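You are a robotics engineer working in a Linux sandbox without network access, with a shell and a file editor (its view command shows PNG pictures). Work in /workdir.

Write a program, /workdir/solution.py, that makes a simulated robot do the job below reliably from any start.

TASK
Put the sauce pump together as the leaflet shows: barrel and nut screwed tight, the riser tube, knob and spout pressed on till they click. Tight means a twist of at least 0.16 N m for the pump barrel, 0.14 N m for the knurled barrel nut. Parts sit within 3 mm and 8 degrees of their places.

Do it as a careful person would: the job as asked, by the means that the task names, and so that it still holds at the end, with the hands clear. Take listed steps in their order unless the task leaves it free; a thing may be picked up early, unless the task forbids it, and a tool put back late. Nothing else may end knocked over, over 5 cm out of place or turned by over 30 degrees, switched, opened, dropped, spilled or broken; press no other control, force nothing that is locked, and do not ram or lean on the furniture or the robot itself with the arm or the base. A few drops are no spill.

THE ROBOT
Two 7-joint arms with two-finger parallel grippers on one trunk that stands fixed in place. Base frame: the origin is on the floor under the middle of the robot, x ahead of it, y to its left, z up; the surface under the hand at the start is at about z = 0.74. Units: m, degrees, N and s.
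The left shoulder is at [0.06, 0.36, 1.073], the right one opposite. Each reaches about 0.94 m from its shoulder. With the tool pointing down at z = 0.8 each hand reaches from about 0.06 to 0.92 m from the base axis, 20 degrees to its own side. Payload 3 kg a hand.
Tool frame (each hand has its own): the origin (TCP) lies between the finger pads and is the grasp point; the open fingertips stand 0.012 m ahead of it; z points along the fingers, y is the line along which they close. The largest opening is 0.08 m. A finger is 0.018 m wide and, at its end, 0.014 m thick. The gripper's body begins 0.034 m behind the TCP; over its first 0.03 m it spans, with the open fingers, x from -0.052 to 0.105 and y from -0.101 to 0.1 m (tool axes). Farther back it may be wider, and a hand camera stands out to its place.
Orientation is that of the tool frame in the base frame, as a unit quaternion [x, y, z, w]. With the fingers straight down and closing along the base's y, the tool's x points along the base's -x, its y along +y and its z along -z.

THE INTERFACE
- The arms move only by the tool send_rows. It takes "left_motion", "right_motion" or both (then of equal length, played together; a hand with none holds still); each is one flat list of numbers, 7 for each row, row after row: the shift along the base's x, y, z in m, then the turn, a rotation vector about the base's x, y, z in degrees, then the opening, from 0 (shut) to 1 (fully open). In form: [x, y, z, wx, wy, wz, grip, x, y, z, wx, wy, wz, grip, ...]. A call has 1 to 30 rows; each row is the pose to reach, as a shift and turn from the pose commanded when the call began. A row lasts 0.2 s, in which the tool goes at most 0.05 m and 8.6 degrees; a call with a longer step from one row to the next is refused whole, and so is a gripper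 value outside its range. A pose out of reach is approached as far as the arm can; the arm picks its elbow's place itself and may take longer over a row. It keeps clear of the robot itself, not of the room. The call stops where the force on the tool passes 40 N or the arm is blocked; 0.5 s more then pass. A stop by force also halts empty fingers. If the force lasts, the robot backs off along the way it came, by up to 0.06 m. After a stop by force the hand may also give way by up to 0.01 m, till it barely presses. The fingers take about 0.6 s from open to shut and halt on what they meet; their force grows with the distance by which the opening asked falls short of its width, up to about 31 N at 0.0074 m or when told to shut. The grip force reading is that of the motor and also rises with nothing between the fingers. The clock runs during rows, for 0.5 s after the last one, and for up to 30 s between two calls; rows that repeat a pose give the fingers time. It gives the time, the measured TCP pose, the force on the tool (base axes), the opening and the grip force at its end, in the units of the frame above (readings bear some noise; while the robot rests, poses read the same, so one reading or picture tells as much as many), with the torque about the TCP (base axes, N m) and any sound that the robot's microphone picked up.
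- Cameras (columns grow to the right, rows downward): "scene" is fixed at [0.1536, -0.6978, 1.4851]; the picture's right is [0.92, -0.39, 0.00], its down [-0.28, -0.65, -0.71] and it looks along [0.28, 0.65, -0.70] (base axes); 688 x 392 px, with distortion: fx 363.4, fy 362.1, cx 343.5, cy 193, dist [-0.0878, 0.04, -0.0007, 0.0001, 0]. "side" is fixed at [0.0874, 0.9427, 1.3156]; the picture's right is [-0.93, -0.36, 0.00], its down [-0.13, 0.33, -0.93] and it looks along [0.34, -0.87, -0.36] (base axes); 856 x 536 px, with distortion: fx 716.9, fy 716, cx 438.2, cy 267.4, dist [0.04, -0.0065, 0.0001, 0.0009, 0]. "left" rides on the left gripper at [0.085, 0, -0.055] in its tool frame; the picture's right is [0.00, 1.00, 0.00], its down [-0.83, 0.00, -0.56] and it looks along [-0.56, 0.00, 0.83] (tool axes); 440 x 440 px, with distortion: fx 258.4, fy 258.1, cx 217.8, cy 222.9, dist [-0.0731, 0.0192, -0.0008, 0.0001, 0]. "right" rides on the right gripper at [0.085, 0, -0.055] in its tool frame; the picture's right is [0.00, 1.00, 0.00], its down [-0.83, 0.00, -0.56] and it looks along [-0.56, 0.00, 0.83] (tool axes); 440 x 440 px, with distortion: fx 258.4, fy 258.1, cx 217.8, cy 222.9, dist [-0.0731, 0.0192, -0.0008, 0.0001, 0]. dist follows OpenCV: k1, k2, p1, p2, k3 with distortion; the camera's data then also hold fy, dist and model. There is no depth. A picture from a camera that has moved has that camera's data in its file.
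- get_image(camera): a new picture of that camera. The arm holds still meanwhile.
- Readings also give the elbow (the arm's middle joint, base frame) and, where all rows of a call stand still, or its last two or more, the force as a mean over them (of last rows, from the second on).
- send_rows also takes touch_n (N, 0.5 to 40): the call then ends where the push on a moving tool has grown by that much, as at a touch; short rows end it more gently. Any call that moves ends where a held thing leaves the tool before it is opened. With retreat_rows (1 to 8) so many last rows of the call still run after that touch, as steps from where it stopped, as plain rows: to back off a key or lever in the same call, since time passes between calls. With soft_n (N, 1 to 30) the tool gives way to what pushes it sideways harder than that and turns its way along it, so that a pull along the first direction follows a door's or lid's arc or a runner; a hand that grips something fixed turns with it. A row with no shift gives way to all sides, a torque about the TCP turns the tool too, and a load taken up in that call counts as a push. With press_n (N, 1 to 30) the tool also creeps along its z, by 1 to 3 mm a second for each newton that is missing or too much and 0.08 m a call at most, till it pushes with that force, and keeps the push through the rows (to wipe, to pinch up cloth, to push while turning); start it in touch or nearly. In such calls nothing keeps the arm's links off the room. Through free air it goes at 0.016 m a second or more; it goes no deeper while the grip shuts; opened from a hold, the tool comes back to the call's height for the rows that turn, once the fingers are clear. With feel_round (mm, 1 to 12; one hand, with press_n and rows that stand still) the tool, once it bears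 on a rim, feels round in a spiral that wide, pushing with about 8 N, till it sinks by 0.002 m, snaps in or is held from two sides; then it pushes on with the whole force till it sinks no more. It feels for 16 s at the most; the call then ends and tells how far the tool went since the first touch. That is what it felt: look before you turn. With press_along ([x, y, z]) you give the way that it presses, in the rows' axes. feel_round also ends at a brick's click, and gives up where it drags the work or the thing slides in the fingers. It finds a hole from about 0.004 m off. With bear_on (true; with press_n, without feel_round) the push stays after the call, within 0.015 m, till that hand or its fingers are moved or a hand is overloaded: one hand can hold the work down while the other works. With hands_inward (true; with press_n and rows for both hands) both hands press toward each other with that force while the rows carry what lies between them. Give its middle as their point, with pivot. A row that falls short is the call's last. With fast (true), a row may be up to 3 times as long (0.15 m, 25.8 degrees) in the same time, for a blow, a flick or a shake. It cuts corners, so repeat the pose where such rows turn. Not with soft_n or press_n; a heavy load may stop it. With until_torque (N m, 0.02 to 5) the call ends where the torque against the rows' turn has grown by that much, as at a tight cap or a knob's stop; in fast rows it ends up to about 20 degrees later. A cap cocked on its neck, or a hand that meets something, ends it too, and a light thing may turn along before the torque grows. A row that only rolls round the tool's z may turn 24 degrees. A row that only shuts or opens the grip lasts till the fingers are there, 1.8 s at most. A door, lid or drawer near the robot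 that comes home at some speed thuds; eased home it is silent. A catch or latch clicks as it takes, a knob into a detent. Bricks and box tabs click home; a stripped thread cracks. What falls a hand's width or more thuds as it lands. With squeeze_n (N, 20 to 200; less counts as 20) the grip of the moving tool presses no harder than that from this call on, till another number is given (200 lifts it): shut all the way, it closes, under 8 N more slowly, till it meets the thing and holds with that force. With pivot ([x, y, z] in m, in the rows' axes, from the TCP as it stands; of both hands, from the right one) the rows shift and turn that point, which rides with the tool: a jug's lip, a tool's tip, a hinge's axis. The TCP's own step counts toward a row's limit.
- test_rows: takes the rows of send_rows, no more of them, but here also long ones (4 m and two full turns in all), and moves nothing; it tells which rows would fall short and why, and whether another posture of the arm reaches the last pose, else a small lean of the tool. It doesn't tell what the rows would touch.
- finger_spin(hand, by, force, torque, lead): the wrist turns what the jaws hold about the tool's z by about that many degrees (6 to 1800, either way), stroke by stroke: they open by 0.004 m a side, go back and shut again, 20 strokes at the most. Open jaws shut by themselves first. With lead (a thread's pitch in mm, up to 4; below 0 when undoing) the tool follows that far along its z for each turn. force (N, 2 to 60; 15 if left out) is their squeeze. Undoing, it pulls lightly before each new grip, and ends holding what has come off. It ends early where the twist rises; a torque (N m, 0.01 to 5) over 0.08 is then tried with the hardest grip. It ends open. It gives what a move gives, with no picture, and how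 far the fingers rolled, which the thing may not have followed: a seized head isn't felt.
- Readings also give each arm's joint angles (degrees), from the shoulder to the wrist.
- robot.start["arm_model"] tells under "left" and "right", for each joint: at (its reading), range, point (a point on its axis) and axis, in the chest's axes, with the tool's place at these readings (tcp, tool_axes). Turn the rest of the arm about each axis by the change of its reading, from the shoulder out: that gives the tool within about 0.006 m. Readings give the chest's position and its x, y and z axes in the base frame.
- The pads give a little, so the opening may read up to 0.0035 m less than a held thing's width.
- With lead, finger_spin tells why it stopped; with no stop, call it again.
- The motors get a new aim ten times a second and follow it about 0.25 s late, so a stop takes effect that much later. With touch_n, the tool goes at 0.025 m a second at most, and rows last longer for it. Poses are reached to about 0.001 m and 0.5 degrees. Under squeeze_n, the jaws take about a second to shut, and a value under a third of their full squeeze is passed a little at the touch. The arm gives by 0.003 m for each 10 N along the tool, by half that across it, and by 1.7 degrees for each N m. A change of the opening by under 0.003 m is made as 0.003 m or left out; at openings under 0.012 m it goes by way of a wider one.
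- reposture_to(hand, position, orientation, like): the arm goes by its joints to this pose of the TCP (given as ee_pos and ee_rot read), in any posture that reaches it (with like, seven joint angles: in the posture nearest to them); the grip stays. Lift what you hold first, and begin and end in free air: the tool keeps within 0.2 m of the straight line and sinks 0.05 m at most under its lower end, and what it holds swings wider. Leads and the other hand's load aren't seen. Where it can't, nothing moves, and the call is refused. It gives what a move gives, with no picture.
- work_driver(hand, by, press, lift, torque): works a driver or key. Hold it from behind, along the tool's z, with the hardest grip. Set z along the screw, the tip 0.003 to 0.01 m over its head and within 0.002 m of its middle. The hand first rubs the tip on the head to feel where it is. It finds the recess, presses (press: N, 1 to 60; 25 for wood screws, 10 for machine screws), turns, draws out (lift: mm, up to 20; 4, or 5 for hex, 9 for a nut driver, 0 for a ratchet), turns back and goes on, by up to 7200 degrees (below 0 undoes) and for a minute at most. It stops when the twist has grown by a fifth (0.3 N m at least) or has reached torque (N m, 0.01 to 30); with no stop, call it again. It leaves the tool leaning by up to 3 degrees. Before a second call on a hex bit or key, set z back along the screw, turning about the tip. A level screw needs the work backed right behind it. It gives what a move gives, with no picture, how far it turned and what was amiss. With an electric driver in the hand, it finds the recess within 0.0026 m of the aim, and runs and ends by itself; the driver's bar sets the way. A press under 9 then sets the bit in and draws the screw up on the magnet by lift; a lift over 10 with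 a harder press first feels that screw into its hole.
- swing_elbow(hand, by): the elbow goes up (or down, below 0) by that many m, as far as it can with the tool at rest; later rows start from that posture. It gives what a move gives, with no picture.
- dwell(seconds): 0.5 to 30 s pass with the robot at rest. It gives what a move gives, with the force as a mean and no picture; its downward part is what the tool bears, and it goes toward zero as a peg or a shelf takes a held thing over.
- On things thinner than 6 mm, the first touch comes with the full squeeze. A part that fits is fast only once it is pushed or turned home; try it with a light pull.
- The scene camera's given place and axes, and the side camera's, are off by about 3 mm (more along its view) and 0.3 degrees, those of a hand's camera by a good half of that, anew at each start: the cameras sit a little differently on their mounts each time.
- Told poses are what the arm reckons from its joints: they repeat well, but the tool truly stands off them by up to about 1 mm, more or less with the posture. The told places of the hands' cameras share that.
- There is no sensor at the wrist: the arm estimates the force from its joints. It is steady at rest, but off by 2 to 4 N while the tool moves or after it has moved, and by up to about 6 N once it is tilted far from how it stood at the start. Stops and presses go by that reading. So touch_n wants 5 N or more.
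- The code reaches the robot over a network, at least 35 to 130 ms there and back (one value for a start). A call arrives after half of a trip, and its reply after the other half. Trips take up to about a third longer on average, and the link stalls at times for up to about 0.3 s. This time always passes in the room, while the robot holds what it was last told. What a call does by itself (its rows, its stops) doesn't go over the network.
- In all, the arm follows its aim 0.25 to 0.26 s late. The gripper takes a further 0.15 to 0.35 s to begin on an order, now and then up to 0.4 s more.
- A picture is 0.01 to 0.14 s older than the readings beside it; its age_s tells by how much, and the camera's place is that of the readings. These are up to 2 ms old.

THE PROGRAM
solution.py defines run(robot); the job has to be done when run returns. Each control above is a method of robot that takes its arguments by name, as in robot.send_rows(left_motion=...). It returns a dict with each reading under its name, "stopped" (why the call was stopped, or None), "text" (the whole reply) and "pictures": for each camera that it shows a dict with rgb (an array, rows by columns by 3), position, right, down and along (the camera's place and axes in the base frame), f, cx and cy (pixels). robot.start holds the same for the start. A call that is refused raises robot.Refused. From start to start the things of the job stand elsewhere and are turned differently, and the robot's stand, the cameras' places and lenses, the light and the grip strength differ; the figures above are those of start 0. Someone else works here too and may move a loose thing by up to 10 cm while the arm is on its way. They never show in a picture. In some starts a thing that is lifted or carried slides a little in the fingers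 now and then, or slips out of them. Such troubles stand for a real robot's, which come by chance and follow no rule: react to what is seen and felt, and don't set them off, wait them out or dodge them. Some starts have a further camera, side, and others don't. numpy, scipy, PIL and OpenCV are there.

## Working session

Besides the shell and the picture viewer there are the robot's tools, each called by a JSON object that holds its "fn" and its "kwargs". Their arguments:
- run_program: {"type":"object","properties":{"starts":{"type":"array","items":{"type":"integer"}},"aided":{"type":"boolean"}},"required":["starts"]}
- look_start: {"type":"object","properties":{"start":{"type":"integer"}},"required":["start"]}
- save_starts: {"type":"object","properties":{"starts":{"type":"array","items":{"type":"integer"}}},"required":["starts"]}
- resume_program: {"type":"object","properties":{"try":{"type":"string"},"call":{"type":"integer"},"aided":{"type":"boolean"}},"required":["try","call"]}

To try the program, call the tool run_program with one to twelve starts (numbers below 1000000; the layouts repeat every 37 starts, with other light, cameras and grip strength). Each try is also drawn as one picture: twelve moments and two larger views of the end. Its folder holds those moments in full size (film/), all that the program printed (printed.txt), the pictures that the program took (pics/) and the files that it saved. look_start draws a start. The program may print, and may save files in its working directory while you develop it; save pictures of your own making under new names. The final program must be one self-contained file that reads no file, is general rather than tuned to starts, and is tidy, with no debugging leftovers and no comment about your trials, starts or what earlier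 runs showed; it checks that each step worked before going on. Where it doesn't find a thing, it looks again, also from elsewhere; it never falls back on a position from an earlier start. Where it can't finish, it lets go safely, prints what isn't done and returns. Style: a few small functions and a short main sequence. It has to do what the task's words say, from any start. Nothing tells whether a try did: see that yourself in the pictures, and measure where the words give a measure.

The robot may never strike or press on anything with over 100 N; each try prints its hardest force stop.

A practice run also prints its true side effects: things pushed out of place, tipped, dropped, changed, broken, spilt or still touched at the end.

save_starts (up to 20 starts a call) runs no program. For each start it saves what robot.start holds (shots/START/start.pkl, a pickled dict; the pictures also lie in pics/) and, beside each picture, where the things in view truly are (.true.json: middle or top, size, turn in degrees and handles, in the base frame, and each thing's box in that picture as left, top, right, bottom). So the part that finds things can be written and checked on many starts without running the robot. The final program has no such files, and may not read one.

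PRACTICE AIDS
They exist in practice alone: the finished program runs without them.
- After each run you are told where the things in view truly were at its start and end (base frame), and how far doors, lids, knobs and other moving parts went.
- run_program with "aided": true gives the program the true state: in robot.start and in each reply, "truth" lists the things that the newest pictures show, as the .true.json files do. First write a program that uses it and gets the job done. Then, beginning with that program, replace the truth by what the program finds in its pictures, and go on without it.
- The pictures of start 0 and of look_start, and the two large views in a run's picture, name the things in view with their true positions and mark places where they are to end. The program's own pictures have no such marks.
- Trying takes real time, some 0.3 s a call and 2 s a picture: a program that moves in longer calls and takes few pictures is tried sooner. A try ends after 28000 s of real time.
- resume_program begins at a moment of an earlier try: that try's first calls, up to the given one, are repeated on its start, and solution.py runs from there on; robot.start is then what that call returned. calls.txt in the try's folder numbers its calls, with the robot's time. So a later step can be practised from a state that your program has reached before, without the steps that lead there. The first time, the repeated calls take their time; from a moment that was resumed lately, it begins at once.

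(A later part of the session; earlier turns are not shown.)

{"fn": "run_program", "kwargs": {"starts": [0,1,2,3], "aided": true}}

```text
start 0: the program ran to its end; ended at 894 s after 450 calls; force stops 0; side effects: none; picture: runs/025_start0/film.png
truly, at the start (base frame, m): valve block middle [0.467, -0.165, 0.764], turned -89.0 degrees; large valve ball middle [0.44, 0.065, 0.771], turned -90.0 degrees; small valve ball middle [0.44, -0.005, 0.767], turned -90.0 degrees; barrel seal middle [0.445, 0.133, 0.764], turned -90.0 degrees; pump lid middle [0.655, -0.375, 0.772], turned -90.0 degrees; return spring middle [0.492, 0.026, 0.78], turned 85.0 degrees; plunger middle [0.372, 0.082, 0.794], turned -152.0 degrees; portion collar middle [0.564, -0.378, 0.759], turned 162.0 degrees; portion collar middle [0.424, -0.362, 0.759], turned 162.0 degrees; pump barrel middle [0.655, 0.125, 0.798], turned -90.0 degrees; riser tube middle [0.655, 0.015, 0.821], turned -90.0 degrees; knurled barrel nut middle [0.545, -0.31, 0.762], turned -90.0 degrees; plunger knob middle [0.45, -0.31, 0.765], turned -90.0 degrees; sauce spout middle [0.422, -0.422, 0.761], turned -169.0 degrees; barrel board middle [0.555, 0.065, 0.757], turned -90.0 degrees; lid board middle [0.555, -0.375, 0.752], turned -90.0 degrees
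truly, at the end (base frame, m): valve block middle [0.466, -0.166, 0.764], turned -93.0 degrees; large valve ball middle [0.467, -0.142, 0.757], turned -132.0 degrees; small valve ball middle [0.463, -0.208, 0.76], turned -19.0 degrees; barrel seal middle [0.467, -0.141, 0.773], turned -83.0 degrees; pump lid middle [0.466, -0.17, 0.857], turned -93.0 degrees; return spring middle [0.467, -0.141, 0.797], turned 20.0 degrees; plunger middle [0.467, -0.142, 0.879], turned -157.0 degrees; portion collar middle [0.467, -0.142, 0.878], turned -151.0 degrees; portion collar middle [0.467, -0.142, 0.89], turned 153.0 degrees; pump barrel middle [0.467, -0.142, 0.821], turned -110.0 degrees; riser tube middle [0.463, -0.208, 0.839], turned -122.0 degrees; knurled barrel nut middle [0.467, -0.142, 0.863], turned -107.0 degrees; plunger knob middle [0.467, -0.142, 0.935], turned -108.0 degrees; sauce spout middle [0.424, -0.205, 0.914], turned -93.0 degrees; lid board middle [0.555, -0.375, 0.752], turned -90.0 degrees
Trying again: there is no way to grasp the nut.
Trying again: there is no way to grasp the nut.
The pump is assembled.

start 1: the program ran to its end; ended at 878 s after 411 calls; force stops 0; side effects: none; picture: runs/025_start1/film.png
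truly, at the start (base frame, m): valve block middle [0.54, -0.146, 0.764], turned -95.0 degrees; large valve ball middle [0.44, 0.065, 0.771], turned -90.0 degrees; small valve ball middle [0.44, -0.005, 0.767], turned -90.0 degrees; barrel seal middle [0.445, 0.133, 0.764], turned -90.0 degrees; pump lid middle [0.655, -0.375, 0.772], turned -90.0 degrees; return spring middle [0.359, 0.147, 0.756], turned 87.0 degrees; plunger middle [0.445, 0.197, 0.794], turned 171.0 degrees; portion collar middle [0.385, -0.383, 0.755], turned 88.0 degrees; portion collar middle [0.528, -0.383, 0.759], turned -111.0 degrees; pump barrel middle [0.655, 0.125, 0.798], turned -90.0 degrees; riser tube middle [0.655, 0.015, 0.821], turned -90.0 degrees; knurled barrel nut middle [0.545, -0.31, 0.762], turned -90.0 degrees; plunger knob middle [0.431, -0.31, 0.765], turned 119.0 degrees; sauce spout middle [0.497, -0.472, 0.759], turned -137.0 degrees; barrel board middle [0.555, 0.065, 0.757], turned -90.0 degrees; lid board middle [0.555, -0.375, 0.752], turned -90.0 degrees
truly, at the end (base frame, m): valve block middle [0.541, -0.146, 0.764], turned -95.0 degrees; large valve ball middle [0.544, -0.122, 0.757], turned -56.0 degrees; small valve ball middle [0.538, -0.188, 0.76], turned -70.0 degrees; barrel seal middle [0.543, -0.122, 0.773], turned -122.0 degrees; pump lid middle [0.542, -0.15, 0.857], turned -95.0 degrees; return spring middle [0.544, -0.122, 0.797], turned 75.0 degrees; plunger middle [0.544, -0.122, 0.879], turned 154.0 degrees; portion collar middle [0.554, -0.317, 0.759], turned 103.0 degrees; portion collar middle [0.528, -0.383, 0.759], turned -111.0 degrees; pump barrel middle [0.544, -0.122, 0.821], turned -109.0 degrees; riser tube middle [0.538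, -0.188, 0.839], turned -110.0 degrees; knurled barrel nut middle [0.544, -0.122, 0.863], turned -110.0 degrees; plunger knob middle [0.431, -0.31, 0.765], turned 119.0 degrees; sauce spout middle [0.497, -0.472, 0.759], turned -137.0 degrees; lid board middle [0.555, -0.375, 0.752], turned -90.0 degrees
Trying again: the yellow collar did not go home; it stayed 25 mm above its place.
Trying again: the right hand did not get through: None.
Trying again: the yellow collar did not go home; it stayed 25 mm above its place.
Trying again: the right hand did not get through: None.
Trying again: the yellow collar did not go home; it stayed 33 mm above its place.
Trying again: the right hand did not get through: None.
Stopped: the yellow collar is not in its place after 6 tries. Not done: yellow collar, green collar, knob, spout

start 2: the program ran to its end; ended at 672 s after 360 calls; force stops 1, the hardest at 40 N; side effects: none; picture: runs/025_start2/film.png
truly, at the start (base frame, m): valve block middle [0.545, 0.044, 0.764], turned -88.0 degrees; large valve ball middle [0.422, 0.267, 0.771], turned -91.0 degrees; small valve ball middle [0.421, 0.197, 0.767], turned -91.0 degrees; barrel seal middle [0.427, 0.335, 0.764], turned -91.0 degrees; pump lid middle [0.657, -0.178, 0.772], turned -91.0 degrees; return spring middle [0.543, 0.243, 0.78], turned 89.0 degrees; plunger middle [0.522, 0.316, 0.807], turned -91.0 degrees; portion collar middle [0.57, -0.185, 0.759], turned 147.0 degrees; portion collar middle [0.391, -0.136, 0.753], turned 37.0 degrees; pump barrel middle [0.637, 0.325, 0.798], turned -91.0 degrees; riser tube middle [0.636, 0.215, 0.821], turned -91.0 degrees; knurled barrel nut middle [0.547, -0.111, 0.762], turned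 -91.0 degrees; plunger knob middle [0.47, -0.125, 0.765], turned -23.0 degrees; sauce spout middle [0.401, -0.27, 0.756], turned -163.0 degrees; barrel board middle [0.537, 0.266, 0.757], turned -91.0 degrees; lid board middle [0.557, -0.177, 0.752], turned -91.0 degrees
truly, at the end (base frame, m): valve block middle [0.545, 0.044, 0.764], turned -89.0 degrees; large valve ball middle [0.545, 0.067, 0.757], turned -149.0 degrees; small valve ball middle [0.547, 0.001, 0.76], turned -68.0 degrees; barrel seal middle [0.545, 0.067, 0.773], turned -112.0 degrees; pump lid middle [0.546, 0.04, 0.857], turned -89.0 degrees; return spring middle [0.545, 0.067, 0.797], turned 72.0 degrees; plunger middle [0.545, 0.067, 0.879], turned -106.0 degrees; portion collar middle [0.57, -0.185, 0.759], turned 147.0 degrees; portion collar middle [0.391, -0.136, 0.753], turned 37.0 degrees; pump barrel middle [0.545, 0.068, 0.821], turned -122.0 degrees; riser tube middle [0.546, 0.002, 0.839], turned -125.0 degrees; knurled barrel nut middle [0.545, 0.068, 0.863], turned -62.0 degrees; plunger knob middle [0.47, -0.125, 0.765], turned -23.0 degrees; sauce spout middle [0.401, -0.27, 0.756], turned -163.0 degrees; barrel board middle [0.537, 0.266, 0.757], turned -91.0 degrees; sauce pump leaflet middle [0.855, 0.079, 0.873], turned -85.0 degrees
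Trying again: the right hand did not get through: None.
Trying again: the right hand can't look at [0.55 0.07 0.87].
Trying again: the right hand can't look at [0.55 0.07 0.87].
Trying again: the right hand can't look at [0.55 0.07 0.87].
Trying again: the right hand can't look at [0.55 0.07 0.87].
Trying again: the right hand can't look at [0.55 0.07 0.87].
Stopped: the nut is not in its place after 6 tries. Not done: nut, yellow collar, green collar, knob, spout
While clearing away: the right hand did not get through: None.

start 3: the program ran to its end; ended at 200 s after 114 calls; force stops 5, the hardest at 40 N; side effects: none; picture: runs/025_start3/film.png
truly, at the start (base frame, m): valve block middle [0.604, -0.007, 0.764], turned -82.0 degrees; large valve ball middle [0.54, 0.215, 0.771], turned -90.0 degrees; small valve ball middle [0.54, 0.145, 0.767], turned -90.0 degrees; barrel seal middle [0.545, 0.283, 0.764], turned -90.0 degrees; pump lid middle [0.755, -0.225, 0.772], turned -90.0 degrees; return spring middle [0.596, 0.206, 0.78], turned 167.0 degrees; plunger middle [0.492, 0.366, 0.794], turned -14.0 degrees; portion collar middle [0.502, -0.213, 0.759], turned 174.0 degrees; portion collar middle [0.56, -0.22, 0.759], turned 35.0 degrees; pump barrel middle [0.755, 0.275, 0.798], turned -90.0 degrees; riser tube middle [0.716, 0.181, 0.768], turned -138.0 degrees; knurled barrel nut middle [0.627, -0.164, 0.762], turned 11.0 degrees; plunger knob middle [0.537, -0.145, 0.765], turned -2.0 degrees; sauce spout middle [0.605, -0.367, 0.754], turned -101.0 degrees; barrel board middle [0.655, 0.215, 0.757], turned -90.0 degrees; lid board middle [0.655, -0.225, 0.752], turned -90.0 degrees
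truly, at the end (base frame, m): valve block middle [0.604, -0.007, 0.764], turned -82.0 degrees; large valve ball middle [0.6, 0.017, 0.757], turned -147.0 degrees; small valve ball middle [0.61, -0.048, 0.76], turned -76.0 degrees; barrel seal middle [0.601, 0.017, 0.773], turned -147.0 degrees; pump lid middle [0.755, -0.225, 0.772], turned -90.0 degrees; return spring middle [0.596, 0.206, 0.78], turned 167.0 degrees; plunger middle [0.492, 0.366, 0.794], turned -14.0 degrees; portion collar middle [0.502, -0.213, 0.759], turned 174.0 degrees; portion collar middle [0.56, -0.22, 0.759], turned 35.0 degrees; pump barrel middle [0.755, 0.275, 0.798], turned -87.0 degrees; riser tube middle [0.714, 0.183, 0.768], turned 151.0 degrees; knurled barrel nut middle [0.627, -0.164, 0.762], turned 11.0 degrees; plunger knob middle [0.537, -0.145, 0.765], turned -2.0 degrees; sauce spout middle [0.605, -0.367, 0.754], turned -101.0 degrees
Trying again: the barrel left the left hand.
Trying again: the left hand did not get through: stopped in row 14 (left hand): the force on the tool passed its limit at 40 N (the readings are from after the stop); the commanded pose is now the measured one.
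Trying again: the left hand did not get through: stopped in row 13 (left hand): the force on the tool passed its limit at 40 N (the readings are from after the stop); the commanded pose is now the measured one.
Trying again: the left hand did not get through: stopped in row 13 (left hand): the force on the tool passed its limit at 40 N (the readings are from after the stop); the commanded pose is now the measured one.
Trying again: the left hand did not get through: stopped in row 13 (left hand): the force on the tool passed its limit at 40 N (the readings are from after the stop); the commanded pose is now the measured one.
Trying again: the left hand did not get through: stopped in row 13 (left hand): the force on the tool passed its limit at 40 N (the readings are from after the stop); the commanded pose is now the measured one.
Stopped: the barrel is not in its place after 6 tries. Not done: barrel, riser, lid, spring, plunger, nut, yellow collar, green collar, knob, spout
```

```bash
cd /workdir; wc -l src/*.py dev/debug.py; cat src/00_head.py src/20_parts.py
```

```text
   89 src/00_head.py
  219 src/10_solids.py
   85 src/20_parts.py
  144 src/30_vision.py
  149 src/35_search.py
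   78 src/40_scene.py
  212 src/50_hands.py
  152 src/55_looking.py
  142 src/60_grasps.py
  192 src/70_steps.py
   62 src/90_main.py
   92 dev/debug.py
 1616 total
"""Assembles the sauce pump in the order of its leaflet.

Every part has a solid model. The hand cameras find a part by fitting the model's
edges to their pictures; the same models serve to choose grasps that touch nothing else.
Poses are 4 x 4 matrices in the base frame, in metres.
"""
import collections
import copy
import functools
import itertools

import cv2
import numpy as np
from scipy.spatial import cKDTree
from scipy.spatial.transform import Rotation

MM = 0.001
TABLE_Z = 0.74
HANDS = ("left", "right")
RANDOM = np.random.default_rng(0)


class Trouble(Exception):
    """A step could not be done."""


# ---------------------------------------------------------------- poses

def shift(x=0.0, y=0.0, z=0.0):
    pose = np.eye(4)
    pose[:3, 3] = x, y, z
    return pose


def turn(x=0.0, y=0.0, z=0.0):
    """The turn by a rotation vector in degrees."""
    pose = np.eye(4)
    pose[:3, :3] = cv2.Rodrigues(np.radians([x, y, z]))[0]
    return pose


def inverse(pose):
    return np.linalg.inv(pose)


def carry(pose, points):
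    return np.asarray(points) @ pose[:3, :3].T + pose[:3, 3]


def rotation_vector(pose):
    return Rotation.from_matrix(pose[:3, :3]).as_rotvec(degrees=True)


def unit(v):
    return v / (np.linalg.norm(v, axis=-1, keepdims=True) + 1e-12)


def apart(a, b):
    """The distance between two poses."""
    return np.linalg.norm(a[:3, 3] - b[:3, 3])


def angle(a, b):
    return np.degrees(np.arctan2(np.linalg.norm(np.cross(a, b)), np.dot(a, b)))


def swing(a, b):
    """The shortest turn that takes direction a to direction b."""
    axis = np.cross(a, b)
    if np.linalg.norm(axis) < 1e-9:
        axis = np.cross(a, [0.6, 0.8, 0.01])
    return turn(*unit(axis) * angle(a, b))


def about(point, motion):
    """The motion, taken about the point instead of the origin."""
    return shift(*point) @ motion @ shift(*-np.asarray(point))


def heading(pose):
    return np.degrees(np.arctan2(pose[1, 0], pose[0, 0]))


def wrapped(degrees):
    return (degrees + 180) % 360 - 180


UP = np.array([0.0, 0.0, 1.0])
DOWN = turn(y=180)


# ---------------------------------------------------------------- the things, in millimetres, each from the middle of its foot

SOCKET_GAP = 66.3
SLAB = ((-155, -110, 0), (155, 110, 12.5))
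LEAFLET_GRID = ([((0, y, 14.5), (0, y, 275.5)) for y in range(-200, 201, 80)]
                + [((0, -200, z), (0, 200, z)) for z in (6, 14.5, 101.5, 188.5, 275.5)])
SHAPES = {
    "table": [Box((-1000, -1000, -100), (1000, 1000, 0), drawn=False)],
    "barrel board": [Box(*SLAB, spacing=4), Tube(7.7, 13, 21, 4.8, rims=(1,)).at(-115, 0), Tube(7.7, 13, 21, 4.8, rims=(1,)).at(-115, -70),
                     Tube(18.4, 13, 20.5, rims=(1,)).at(-110, 68), Tube(15.3, 20.5, 24, rims=(1,)).at(-110, 68),
                     Tube(10.9, 13, 27, rims=(1,)).at(-19.5, -50), Tube(15.2, 13, 27, rims=(1,)).at(100, 60),
                     Tube(15.8, 13, 35, 11.6, rims=(1,)).at(100, -50)],
    "lid board": [Box(*SLAB, spacing=4), Tube(5, 13, 21, rims=(1,)).at(-85, -75), Tube(5.5, 13, 24, rims=(1,)).at(0, -75),
                  Box((60, -63, 13), (140, -57, 25)), Box((60, 56, 13), (140, 62, 25))],
    "leaflet": [Drawing((0, -210, 0), (60, 210, 308), LEAFLET_GRID, 6).at(turned=turn(y=30))],
    "print": [Box((0, -210, 22), (1, 210, 308), drawn=False).at(turned=turn(y=30))],
    "block": [Box((-50, -99.2, 0), (50, 50.8, 5.5), corner=12), Box((-8.8, -49, 5.5), (8.8, -26, 23.3)),
              Tube(26.8, 5.5, 28.5, 12.7), Tube(26.8, 28.5, 48, 22.1, rims=(1,)),
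              Tube(17, 5.5, 27.5, 9.8).at(y=-SOCKET_GAP), Tube(17, 27.5, 48, 12.7, rims=(1,)).at(y=-SOCKET_GAP)],
    "large ball": [Ball(11)],
    "small ball": [Ball(8)],
    "seal": [Tube(20.2, 0, 5.6, 17.3)],
    "barrel": [Tube(19.9, 0, 70, 16.8, rims=(0,)), Tube(25.9, 70, 73, 16.8), Tube(20, 73, 89, 16.8)],
    "riser": [Tube(10.9, 0, 76), Tube(15.9, 76, 79.5), Tube(10.9, 79.5, 125), Tube(6.8, 125, 137, 4.7)],
    "lid": [Box((-48.2, -104.2, 0), (48.2, 45.8, 2.5), [(0, 0, 20.8), (0, -SOCKET_GAP, 11.8)]),
            Box((-50.7, -104.2, 0), (-48.2, 45.8, 13.7)), Box((48.2, -104.2, 0), (50.7, 45.8, 13.7))],
    "spring": [Coil(16, 1.2, 55, 7)],
    "plunger": [Tube(16.4, 0, 12.3), Tube(6.9, 12.3, 96), Tube(3.9, 96, 107.5)],
    "nut": [Tube(24.8, 0, 18, 7.4)],
    "yellow collar": [Tube(14.9, 0, 12, 7.5)],
    "green collar": [Tube(14.9, 0, 12, 7.5)],
    "knob": [Tube(18.9, 0, 18), Tube(18.9, 18, 24, top=13, rims=(1,))],
    "spout": [Tube(11.9, 0, 24, 7.8, rims=(0,)), Tube(11.9, 24, 28, top=8), pipe((-11, 0, 20.1), (-73, 0, 28.8), 5.6),
              pipe((-73, 0, 28.8), (-84, 0, 21.7), 5.6), pipe((-84, 0, 21.7), (-84.5, 0, 6.7), 5.6, rims=(1,))],
}
BOARDS = {"barrel board": ("block", "seal", "barrel", "plunger", "spring", "riser", "large ball", "small ball"),
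          "lid board": ("yellow collar", "green collar", "lid", "knob", "nut", "spout")}
FIXTURES = ("table", "leaflet", *BOARDS)
BALLS = ("large ball", "small ball")
ALIKE_AT_BOTH_ENDS = ("seal", "spring", "yellow collar", "green collar")
LEVELS = (0, 13, 22)
COLOURS = {"seal": "red", "knob": "black", "yellow collar": "yellow", "green collar": "green"}
ROLLS = collections.defaultdict(lambda: (0, 0, 30, 55, 90, 180), {
    "block": (0,), "large ball": (0,), "small ball": (0,), "lid": (0, 0, 10, -10), "spout": range(0, 360, 30),
    **dict.fromkeys(("barrel", "riser", "spring", "plunger"), (0, 82, 90, 98))})

# In the leaflet's order: where each part ends in the block's frame, what it goes onto, and how low the tool may follow it.
Place = collections.namedtuple("Place", "y z mate lowest", defaults=(0,))
PLACES = {
    "large ball": Place(0, 6, "block", 62),
    "small ball": Place(-SOCKET_GAP, 12, "block", 62),
    "seal": Place(0, 30, "block", 49),
    "barrel": Place(0, 36, "block"),
    "riser": Place(-SOCKET_GAP, 30, "block"),
    "lid": Place(0, 110, "riser"),
    "spring": Place(0, 30, "barrel", 142),
    "plunger": Place(0, 85, "barrel"),
    "nut": Place(0, 114, "plunger", 163),
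    "yellow collar": Place(0, 132, "plunger", 163),
    "green collar": Place(0, 144, "plunger", 171),
    "knob": Place(0, 183, "plunger"),
    "spout": Place(-SOCKET_GAP, 155, "riser"),
}
SCREWED, PRESSED, KEYED = ("barrel", "nut"), ("riser", "knob", "spout"), ("lid", "spout")
SUNK = (*BALLS, "seal", "spring")
THREAD_LENGTH, THREAD_PITCH, FIRM_TWIST = 6 * MM, 2 * MM, 0.24
TRIES = 6

OPEN = 0.08
CAMERA = shift(0.085, 0, -0.055) @ turn(y=-34.24) @ turn(z=90)
PAD_LINES = [((9.3, 1, 9.13), (9.3, 12.3, 9.13)), ((9.3, 2, -5.72), (9.3, 7.5, -5.72)), ((9.3, 9.12, -4.7), (9.17, 9.12, 7.9)),
             ((9.3, 14, -4.7), (9.12, 14, 7.9)), ((-8.1, 1.5, -5.79), (-8.1, 7, -5.79)), ((-7, 8.2, -5.72), (8.3, 8.2, -5.72))]
PAD_EDGES = [Drawing((0, 0, 0), (0, 0, 0), [[(x, side * (40 + y), z) for x, y, z in line] for line in PAD_LINES for side in (1, -1)], 1)]
PALM = [Box((-21, -102, -66), (21, 102, -34)), Box((-31, -102, -100), (31, 102, -66)), Box((-52, -17, -83), (-21, 17, -43)),
        Box((68, -15, -88), (108, 15, -48)), Box((21, -15, -100), (90, 15, -75)), Tube(45, -260, -100), Box((-25, 0, -150), (25, 90, -110))]


def fingers(width, extra=0):
    """The fingers in the tool frame at that opening, grown by extra millimetres."""
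    inner = width / MM / 2
    steps = ((9, 0, 14, -6, 12), (10.5, 3, 19, -18, -6), (10.5, 7, 26, -34, -18))
    return [Box((-x - extra, inner + near - extra, z0 - extra), (x + extra, inner + far + extra, z1 + extra), drawn=False).at(turned=turn(z=side))
            for x, near, far, z0, z1 in steps for side in (0, 180)]
```

```bash
cd /workdir; cat src/50_hands.py src/55_looking.py
```

```text
# ---------------------------------------------------------------- the hands

PALM_SKIN = skin_of(PALM, 7 * MM)


def tool_at(x, y, z, lean_x=0.0, lean_y=0.0, yaw=0.0):
    return shift(x, y, z) @ turn(lean_x, lean_y) @ turn(z=yaw) @ DOWN


@functools.lru_cache(None)
def finger_skin(millimetres):
    return skin_of(fingers(millimetres * MM), 3 * MM)


@functools.lru_cache(None)
def part_skin(name):
    return skin_of(SHAPES[name], 6 * MM)


def crowding(pose, opening, bodies):
    """A cost for the gripper's nearness to the bodies; endless if it might touch them."""
    tips = gaps(carry(pose, finger_skin(round(opening / MM))), bodies)
    if tips.min() < 1 * MM:
        return np.inf
    palm = gaps(carry(pose, PALM_SKIN), bodies).min()
    return np.exp(-tips / (4 * MM)).sum() / 10 + 6 * np.exp(-palm / (5 * MM)) if palm > 2.5 * MM else np.inf


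class Link:
    """The robot, with its latest readings and the number of clicks heard."""

    def __init__(self, robot):
        self.robot, self.readings, self.clicks = robot, dict(robot.start), 0

    def call(self, control, **arguments):
        try:
            reply = getattr(self.robot, control)(**arguments)
        except self.robot.Refused as refusal:
            raise Trouble(f"the robot refused {control}: {refusal}") from refusal
        self.readings.update(reply)
        self.clicks += any(sound in str(reply.get("heard")) for sound in ("snap", "click"))
        return reply


class Hand:
    """One arm with its gripper and camera. While it holds a part, hold is that part's pose in the tool frame."""
    ROLL_LIMIT = 156

    def __init__(self, link, scene, side):
        self.link, self.scene, self.side = link, scene, side
        self.sign = 1 if side == "left" else -1
        self.shoulder = np.array([0.06, 0.36 * self.sign, 1.073])
        self.aim, self.opening, self.lens, self.home_joints = self.pose, OPEN, CAMERA[:3, 3], None
        self.part = self.grasp = self.hold = None

    def read(self, key):
        return self.link.readings[f"{self.side}_{key}"]

    @property
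    def pose(self):
        return poses_at([self.read("ee_pos")], [Rotation.from_quat(self.read("ee_rot")).as_rotvec()])[0]

    def skin(self):
        """Points on the gripper and what it holds, in the tool frame."""
        held = [carry(self.hold, part_skin(self.part))] if self.part else []
        return np.vstack([PALM_SKIN, finger_skin(round(max(self.opening, self.read("gripper_width")) / MM)), *held])

    def easy_yaw(self, point):
        """The tool's yaw at that point with the wrist in the middle of its range."""
        way = point - self.shoulder
        return np.degrees(np.arctan2(way[1], way[0])) - 45 * self.sign

    def attitude(self, pose):
        """The arguments of tool_at for a pose, with the yaw that the wrist can take, and how far it rolls for that."""
        lean, easy = swing(-UP, pose[:3, 2]), self.easy_yaw(carry(pose, -0.1 * UP))
        roll = wrapped(heading(lean.T @ pose @ DOWN) - easy)
        return np.r_[pose[:3, 3], rotation_vector(lean)[:2], easy + roll], roll

    def strain(self, pose):
        """A cost for how awkward a pose is for the arm."""
        roll = abs(self.attitude(pose)[1])
        return (roll / 130) ** 4 + angle(pose[:3, 2], -UP) / 30 if roll < self.ROLL_LIMIT else np.inf

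    def between(self, start, goal, step=0.045, degrees=7.5):
        start, goal = self.attitude(start)[0], self.attitude(goal)[0]
        way = goal - start
        degrees = max(degrees, 20 * (abs(way[:5]).max() < 1e-6 and degrees > 5))
        count = int(max(np.linalg.norm(way[:3]) / step, (np.linalg.norm(way[3:5]) + abs(way[5])) / degrees)) + 1
        return [tool_at(*start + way * (index + 1) / count) for index in range(count)]

    def corners(self, start, goal):
        """The way from one pose to another: up, across over all things, and down."""
        skin, across = self.skin()[::3], [start, *self.between(start, goal, 0.08, 20)]
        height = self.scene.level() - min((skin @ pose[2, :3]).min() for pose in across)
        while True:
            first, last = (shift(z=max(0, height - pose[2, 3])) @ pose for pose in (start, goal))
            rolled = tool_at(*self.attitude(first)[0][:5], self.attitude(last)[0][5])
            corners = [first, rolled, last] if max(first[2, 2], last[2, 2]) < -0.99 and self.strain(rolled) < np.inf else [first, last]
            poses = [pose for leg in zip(corners, corners[1:]) for pose in self.between(*leg, 0.04, 15)]
            if all(gaps(carry(pose, skin), self.scene.fixtures()).min() > 15 * MM for pose in poses):
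                return [*corners, goal]
            height += 0.02

    def motion(self, poses):
        back = inverse(self.aim)
        rows = [(*(pose - self.aim)[:3, 3], *rotation_vector(pose @ back), self.opening / OPEN) for pose in poses]
        return {f"{self.side}_motion": [float(value) for row in rows for value in row]}

    def reaches(self, goal, *further):
        """Whether the arm can travel to the goal and go straight on through the further poses."""
        corners = [self.aim, *self.corners(self.aim, goal), *further]
        poses = [pose for start, end in zip(corners, corners[1:]) for pose in self.between(start, end, 0.5, 60)]
        return "every row is in reach" in self.link.call("test_rows", **self.motion(poses))["text"]

    def follow(self, poses, **options):
        """Goes through the poses; tells why it stopped early, if it did."""
        stopped = None
        while poses and not stopped:
            turned = np.cumsum([np.linalg.norm(rotation_vector(b @ inverse(a))) for a, b in zip([self.aim, *poses], poses[:30])])
            now, poses = poses[:sum(turned < 175)], poses[sum(turned < 175):]
            stopped = self.link.call("send_rows", **self.motion(now), **options)["stopped"]
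            self.aim = self.pose if stopped or "press_n" in options else now[-1]
        if self.part and not self.grips():
            part, self.scene.poses[self.part] = self.part, shift(z=TABLE_Z + 0.02 - self.aim[2, 3]) @ self.aim
            self.part = None
            raise Trouble(f"the {part} left the {self.side} hand")
        return stopped

    def move(self, *corners, step=0.045):
        """Goes through free air in straight lines and comes to rest."""
        legs = zip((self.aim, *corners), corners)
        stopped = self.follow([pose for start, end in legs if not np.allclose(start, end) for pose in (*self.between(start, end, step), end)] + [corners[-1]])
        if stopped or apart(self.pose, corners[-1]) > 6 * MM:
            self.aim = self.pose
            raise Trouble(f"the {self.side} hand did not get through: {stopped}")

    def travel(self, goal):
        self.move(*self.corners(self.aim, goal))

    def settle(self, goal):
        """Goes to a pose close by and makes up for what the arm falls short of it."""
        for _ in range(2):
            self.aim = self.pose
            if apart(self.aim, goal) > 0.3 * MM or np.linalg.norm(rotation_vector(goal @ inverse(self.aim))) > 0.3:
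                self.move(goal)

    def creep(self, goal):
        """Goes slowly in a straight line to the goal or a touch; gives the way that is left."""
        way = unit(goal[:3, 3] - self.aim[:3, 3])
        while True:
            before = self.pose
            stopped = self.follow([*self.between(self.aim, goal, 2.5 * MM, 4), goal], touch_n=6)
            left = (goal - self.pose)[:3, 3] @ way
            if stopped:
                self.aim = shift(*-left * way) @ goal
            if not stopped or apart(before, self.pose) < 1 * MM or left < 0.5 * MM:
                return left

    def jaws(self, opening):
        self.opening = opening
        self.follow([self.aim])

    def grips(self):
        return abs(self.read("gripper_width") - self.opening) > 1.5 * MM

    def release(self, opening):
        self.part = None
        self.jaws(opening)

    def park(self):
        """Takes the empty hand out of the way, in the posture that it first had there."""
        home = tool_at(0.36, 0.42 * self.sign, 1.1, yaw=-45 * self.sign)
        if apart(self.aim, home) < 0.01:
            return
        self.travel(home)
        self.home_joints = self.home_joints or self.read("joint angles")
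        if abs(np.subtract(self.read("joint angles"), self.home_joints)).max() > 20:
            self.link.call("reposture_to", hand=self.side, position=self.read("ee_pos"), orientation=self.read("ee_rot"), like=self.home_joints)
            self.aim = self.pose

    def look(self):
        data = self.link.call("get_image", camera=self.side)["pictures"][self.side]
        axes = Rotation.from_matrix(np.c_[data["right"], data["down"], data["along"]])
        camera = poses_at([carry(self.pose, self.lens)], [axes.as_rotvec()])[0]
        return Picture(data, camera, [(fingers(self.read("gripper_width"), 1.5), self.pose)])

    def look_at(self, point, roll, height, aside=0.0):
        """A picture with the fingers pointing down from about that height over the point, moved aside toward the camera."""
        self.opening = self.opening if self.part else OPEN
        inward = unit((self.shoulder - point) * (1, 1, 0))
        for place in point + height * UP + np.outer((0, 0.05, 0.1, 0.2), inward):
            pose = tool_at(*place, yaw=self.easy_yaw(place) + roll) @ shift(x=aside)
            while gaps(carry(pose, self.skin()), self.scene.bodies()).min() < 20 * MM:
                pose = shift(z=0.01) @ pose
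            if self.reaches(pose):
                self.travel(pose)
                return self.look()
        raise Trouble(f"the {self.side} hand can't look at {point.round(2)}")

    def calibrate(self, pictures):
        """Finds where the lens really sits from where the pictures show the open fingers, and corrects the pictures."""
        last, tool = pictures[-1], self.pose
        data = {"rgb": np.mean([picture.image for picture in pictures], 0), "f": last.focal, "cx": last.centre[0], "cy": last.centre[1]}
        blend = Picture(data, inverse(tool) @ last.pose)
        guesses = [shift(*np.array(offset) * MM) for offset in itertools.product(range(-6, 7), range(-5, 6), range(-4, 5, 2))]
        guesses.sort(key=lambda guess: -blend.match(carry_edges(guess, PAD_EDGES[0].edges), 1.5)[2].sum())
        offset = best_fit(PAD_EDGES, guesses[:4], [blend], leeway(2, 2, 0.01, 0.01))[0][:3, 3]
        self.lens = self.lens - offset
        for picture in pictures:
            picture.pose = picture.pose @ shift(*-offset @ CAMERA[:3, :3])


# ---------------------------------------------------------------- finding things

GLIMPSED, RECOGNISED = 0.18, 0.25


class Cell:
    """The two hands and the scene before them."""

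    def __init__(self, robot):
        self.link, self.scene = Link(robot), Scene()
        self.hands = [Hand(self.link, self.scene, side) for side in HANDS]
        self.active = self.hands[0]

    def other(self, hand):
        return self.hands[hand is self.hands[0]]

    def use(self, hand):
        self.other(hand).park()
        self.active = hand
        return hand

    def nearer(self, point):
        """The hand on the point's side of the gap between the boards."""
        return self.hands[int(point[1] < np.mean([self.scene.poses[board][1, 3] for board in BOARDS]))]

    def observer(self, point):
        hand = self.nearer(point)
        return self.use(self.other(hand) if hand.part else hand)


def look_round(hand, centre):
    return [hand.look_at(centre, roll * hand.sign, 0.25, 0.06) for roll in (110, 20, -70, -140)]


def find_boards(cell):
    """Looks over the table till both boards show; gives each hand's pictures."""
    pictures = [[], []]
    for x, y in ((0.42, 0.25), (0.3, 0.4), (0.55, 0.2)):
        for hand, own in zip(cell.hands, pictures):
            hand.travel(tool_at(x, y * hand.sign - 0.05, 1.12))
            own.append(hand.look())
        slabs = blue_slabs(sum(pictures, []))
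        if len(slabs) == len(BOARDS):
            cell.scene.poses.update(zip(BOARDS, slabs))
            return pictures
    raise Trouble("the boards are not to be seen")


def survey(cell):
    """Calibrates the hand cameras and finds the boards, the leaflet and all parts that show."""
    scene, pictures = cell.scene, find_boards(cell)
    for hand, board, own in zip(cell.hands, BOARDS, pictures):
        own += look_round(cell.use(hand), scene.poses[board][:3, 3])
        hand.calibrate(own)
        scene.poses[board] = fit(SHAPES[board][:1], scene.poses[board], own, leeway(10, 0.3, 0.01, 3), reaches=COARSE)[0]
    leaflet, share = find_leaflet(pictures[0][:-2] + pictures[1][:-2], scene.fixtures()[1:])
    if share > 0.25:
        scene.poses["leaflet"] = leaflet
    for (board, names), own in zip(BOARDS.items(), pictures):
        for name in names:
            spot(scene, name, own, scene.poses[board][:3, 3])


def spot(scene, name, pictures, centre):
    pose, share = scene.find(name, pictures, centre, 0.33)
    if share > GLIMPSED:
        scene.poses[name] = pose
    return share > GLIMPSED


def inspect(cell, name, roll=0):
    """Looks at a thing from close by; gives the pictures if it is about where it was thought to be."""
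    scene = cell.scene
    middle = carry(scene.poses[name], middle_of(scene.solids(name)))
    hand = cell.observer(middle)
    pictures = [hand.look_at(middle, (roll + side) * hand.sign, 0.07) for side in (-50, 50)]
    pose, share = scene.find(name, pictures, middle, 0.035)
    if share > RECOGNISED:
        scene.poses[name] = pose
        return pictures
    scene.decoys[name].append(middle)


def missing(scene, name, pictures):
    """Whether pictures that should show a part don't."""
    solids, screens = scene.solids(name), scene.screens(name)
    shown = [picture for picture in pictures if len(picture.edges_of(solids, scene.poses[name], screens)) > 20]
    return len(shown) > 2 and scene.refine(name, scene.poses[name], shown)[1] < 0.18


def locate(cell, name):
    """Finds a thing where it was, else round there, else anywhere on the table; gives close pictures of it."""
    scene = cell.scene
    pictures = name in scene.poses and inspect(cell, name)
    boards = [scene.poses[board][:3, 3] for board in sorted(BOARDS, key=lambda board: name not in BOARDS[board])]
    centres = [np.r_[scene.poses[name][:2, 3], TABLE_Z]] if name in scene.poses else []
    centres += boards + [np.mean(boards, 0) + (x, y, 0) for x, y in itertools.product((-0.12, 0.12), (0, 0.4, -0.4))]
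    for centre, roll in zip(centres, itertools.cycle((0, 80, -80))):
        if pictures:
            break
        around = look_round(cell.observer(centre), centre)
        moved = [part for part in PLACES if part != name and part in scene.poses and missing(scene, part, around)]
        for part in moved:
            del scene.poses[part]
        found = spot(scene, name, around, centre)
        for part in moved:
            spot(scene, part, around, centre)
        pictures = found and inspect(cell, name, roll)
    if not pictures:
        raise Trouble(f"the {name} is not to be found")
    return pictures


def mate_of(scene, name):
    """The solids and pose of what a part goes onto."""
    mate = PLACES[name].mate
    return SHAPES[mate], scene.poses["block"] @ scene.mounted.get(mate, np.eye(4))


def measure_block(scene, pictures, held=()):
    """Fits the assembly to close pictures; tells whether it is about where it was."""
    pose, share = fit(scene.solids("block"), scene.poses["block"], pictures, leeway(2, 0.3, 0.01, 1), [*held, *scene.screens("block")], COARSE[2:])
    if share > RECOGNISED and apart(pose, scene.poses["block"]) < 6 * MM:
        scene.poses["block"] = pose
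        return True
    return False


def study(cell, hand):
    """Measures the assembly with an empty hand, and looks for it if it has gone."""
    scene = cell.scene
    if "block" in scene.poses:
        top = np.r_[carry(scene.poses["block"], (0, -SOCKET_GAP * MM / 2, 0))[:2], top_of(scene.solids("block"), scene.poses["block"])]
        if measure_block(scene, [cell.use(hand).look_at(top, roll * hand.sign, 0.05, -0.02) for roll in (50, -50)]):
            return
    locate(cell, "block")


def height_in_place(cell, name):
    """How far above its place the part is seen in the assembly, or None if it isn't."""
    scene, hand = cell.scene, cell.active
    for roll in (0, 90, -90):
        top = np.r_[scene.place(name)[:2, 3], top_of(SHAPES[name], scene.place(name))]
        picture = hand.look_at(top, roll * hand.sign, 0.06, -0.07 if name in SUNK else 0)
        measure_block(scene, [picture], [(SHAPES[name], scene.place(name))])
        guesses = [shift(z=lift) @ scene.place(name) for lift in np.linspace(0, THREAD_LENGTH, 3 if name in SCREWED else 1)]
        pose, share = best_fit(SHAPES[name], guesses, [picture], leeway(0.7, 1, 0.01, 1), scene.screens(name))
        offset = (pose - scene.place(name))[:3, 3]
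        if share > RECOGNISED and np.hypot(*offset[:2]) < 3 * MM:
            return offset[2]
```

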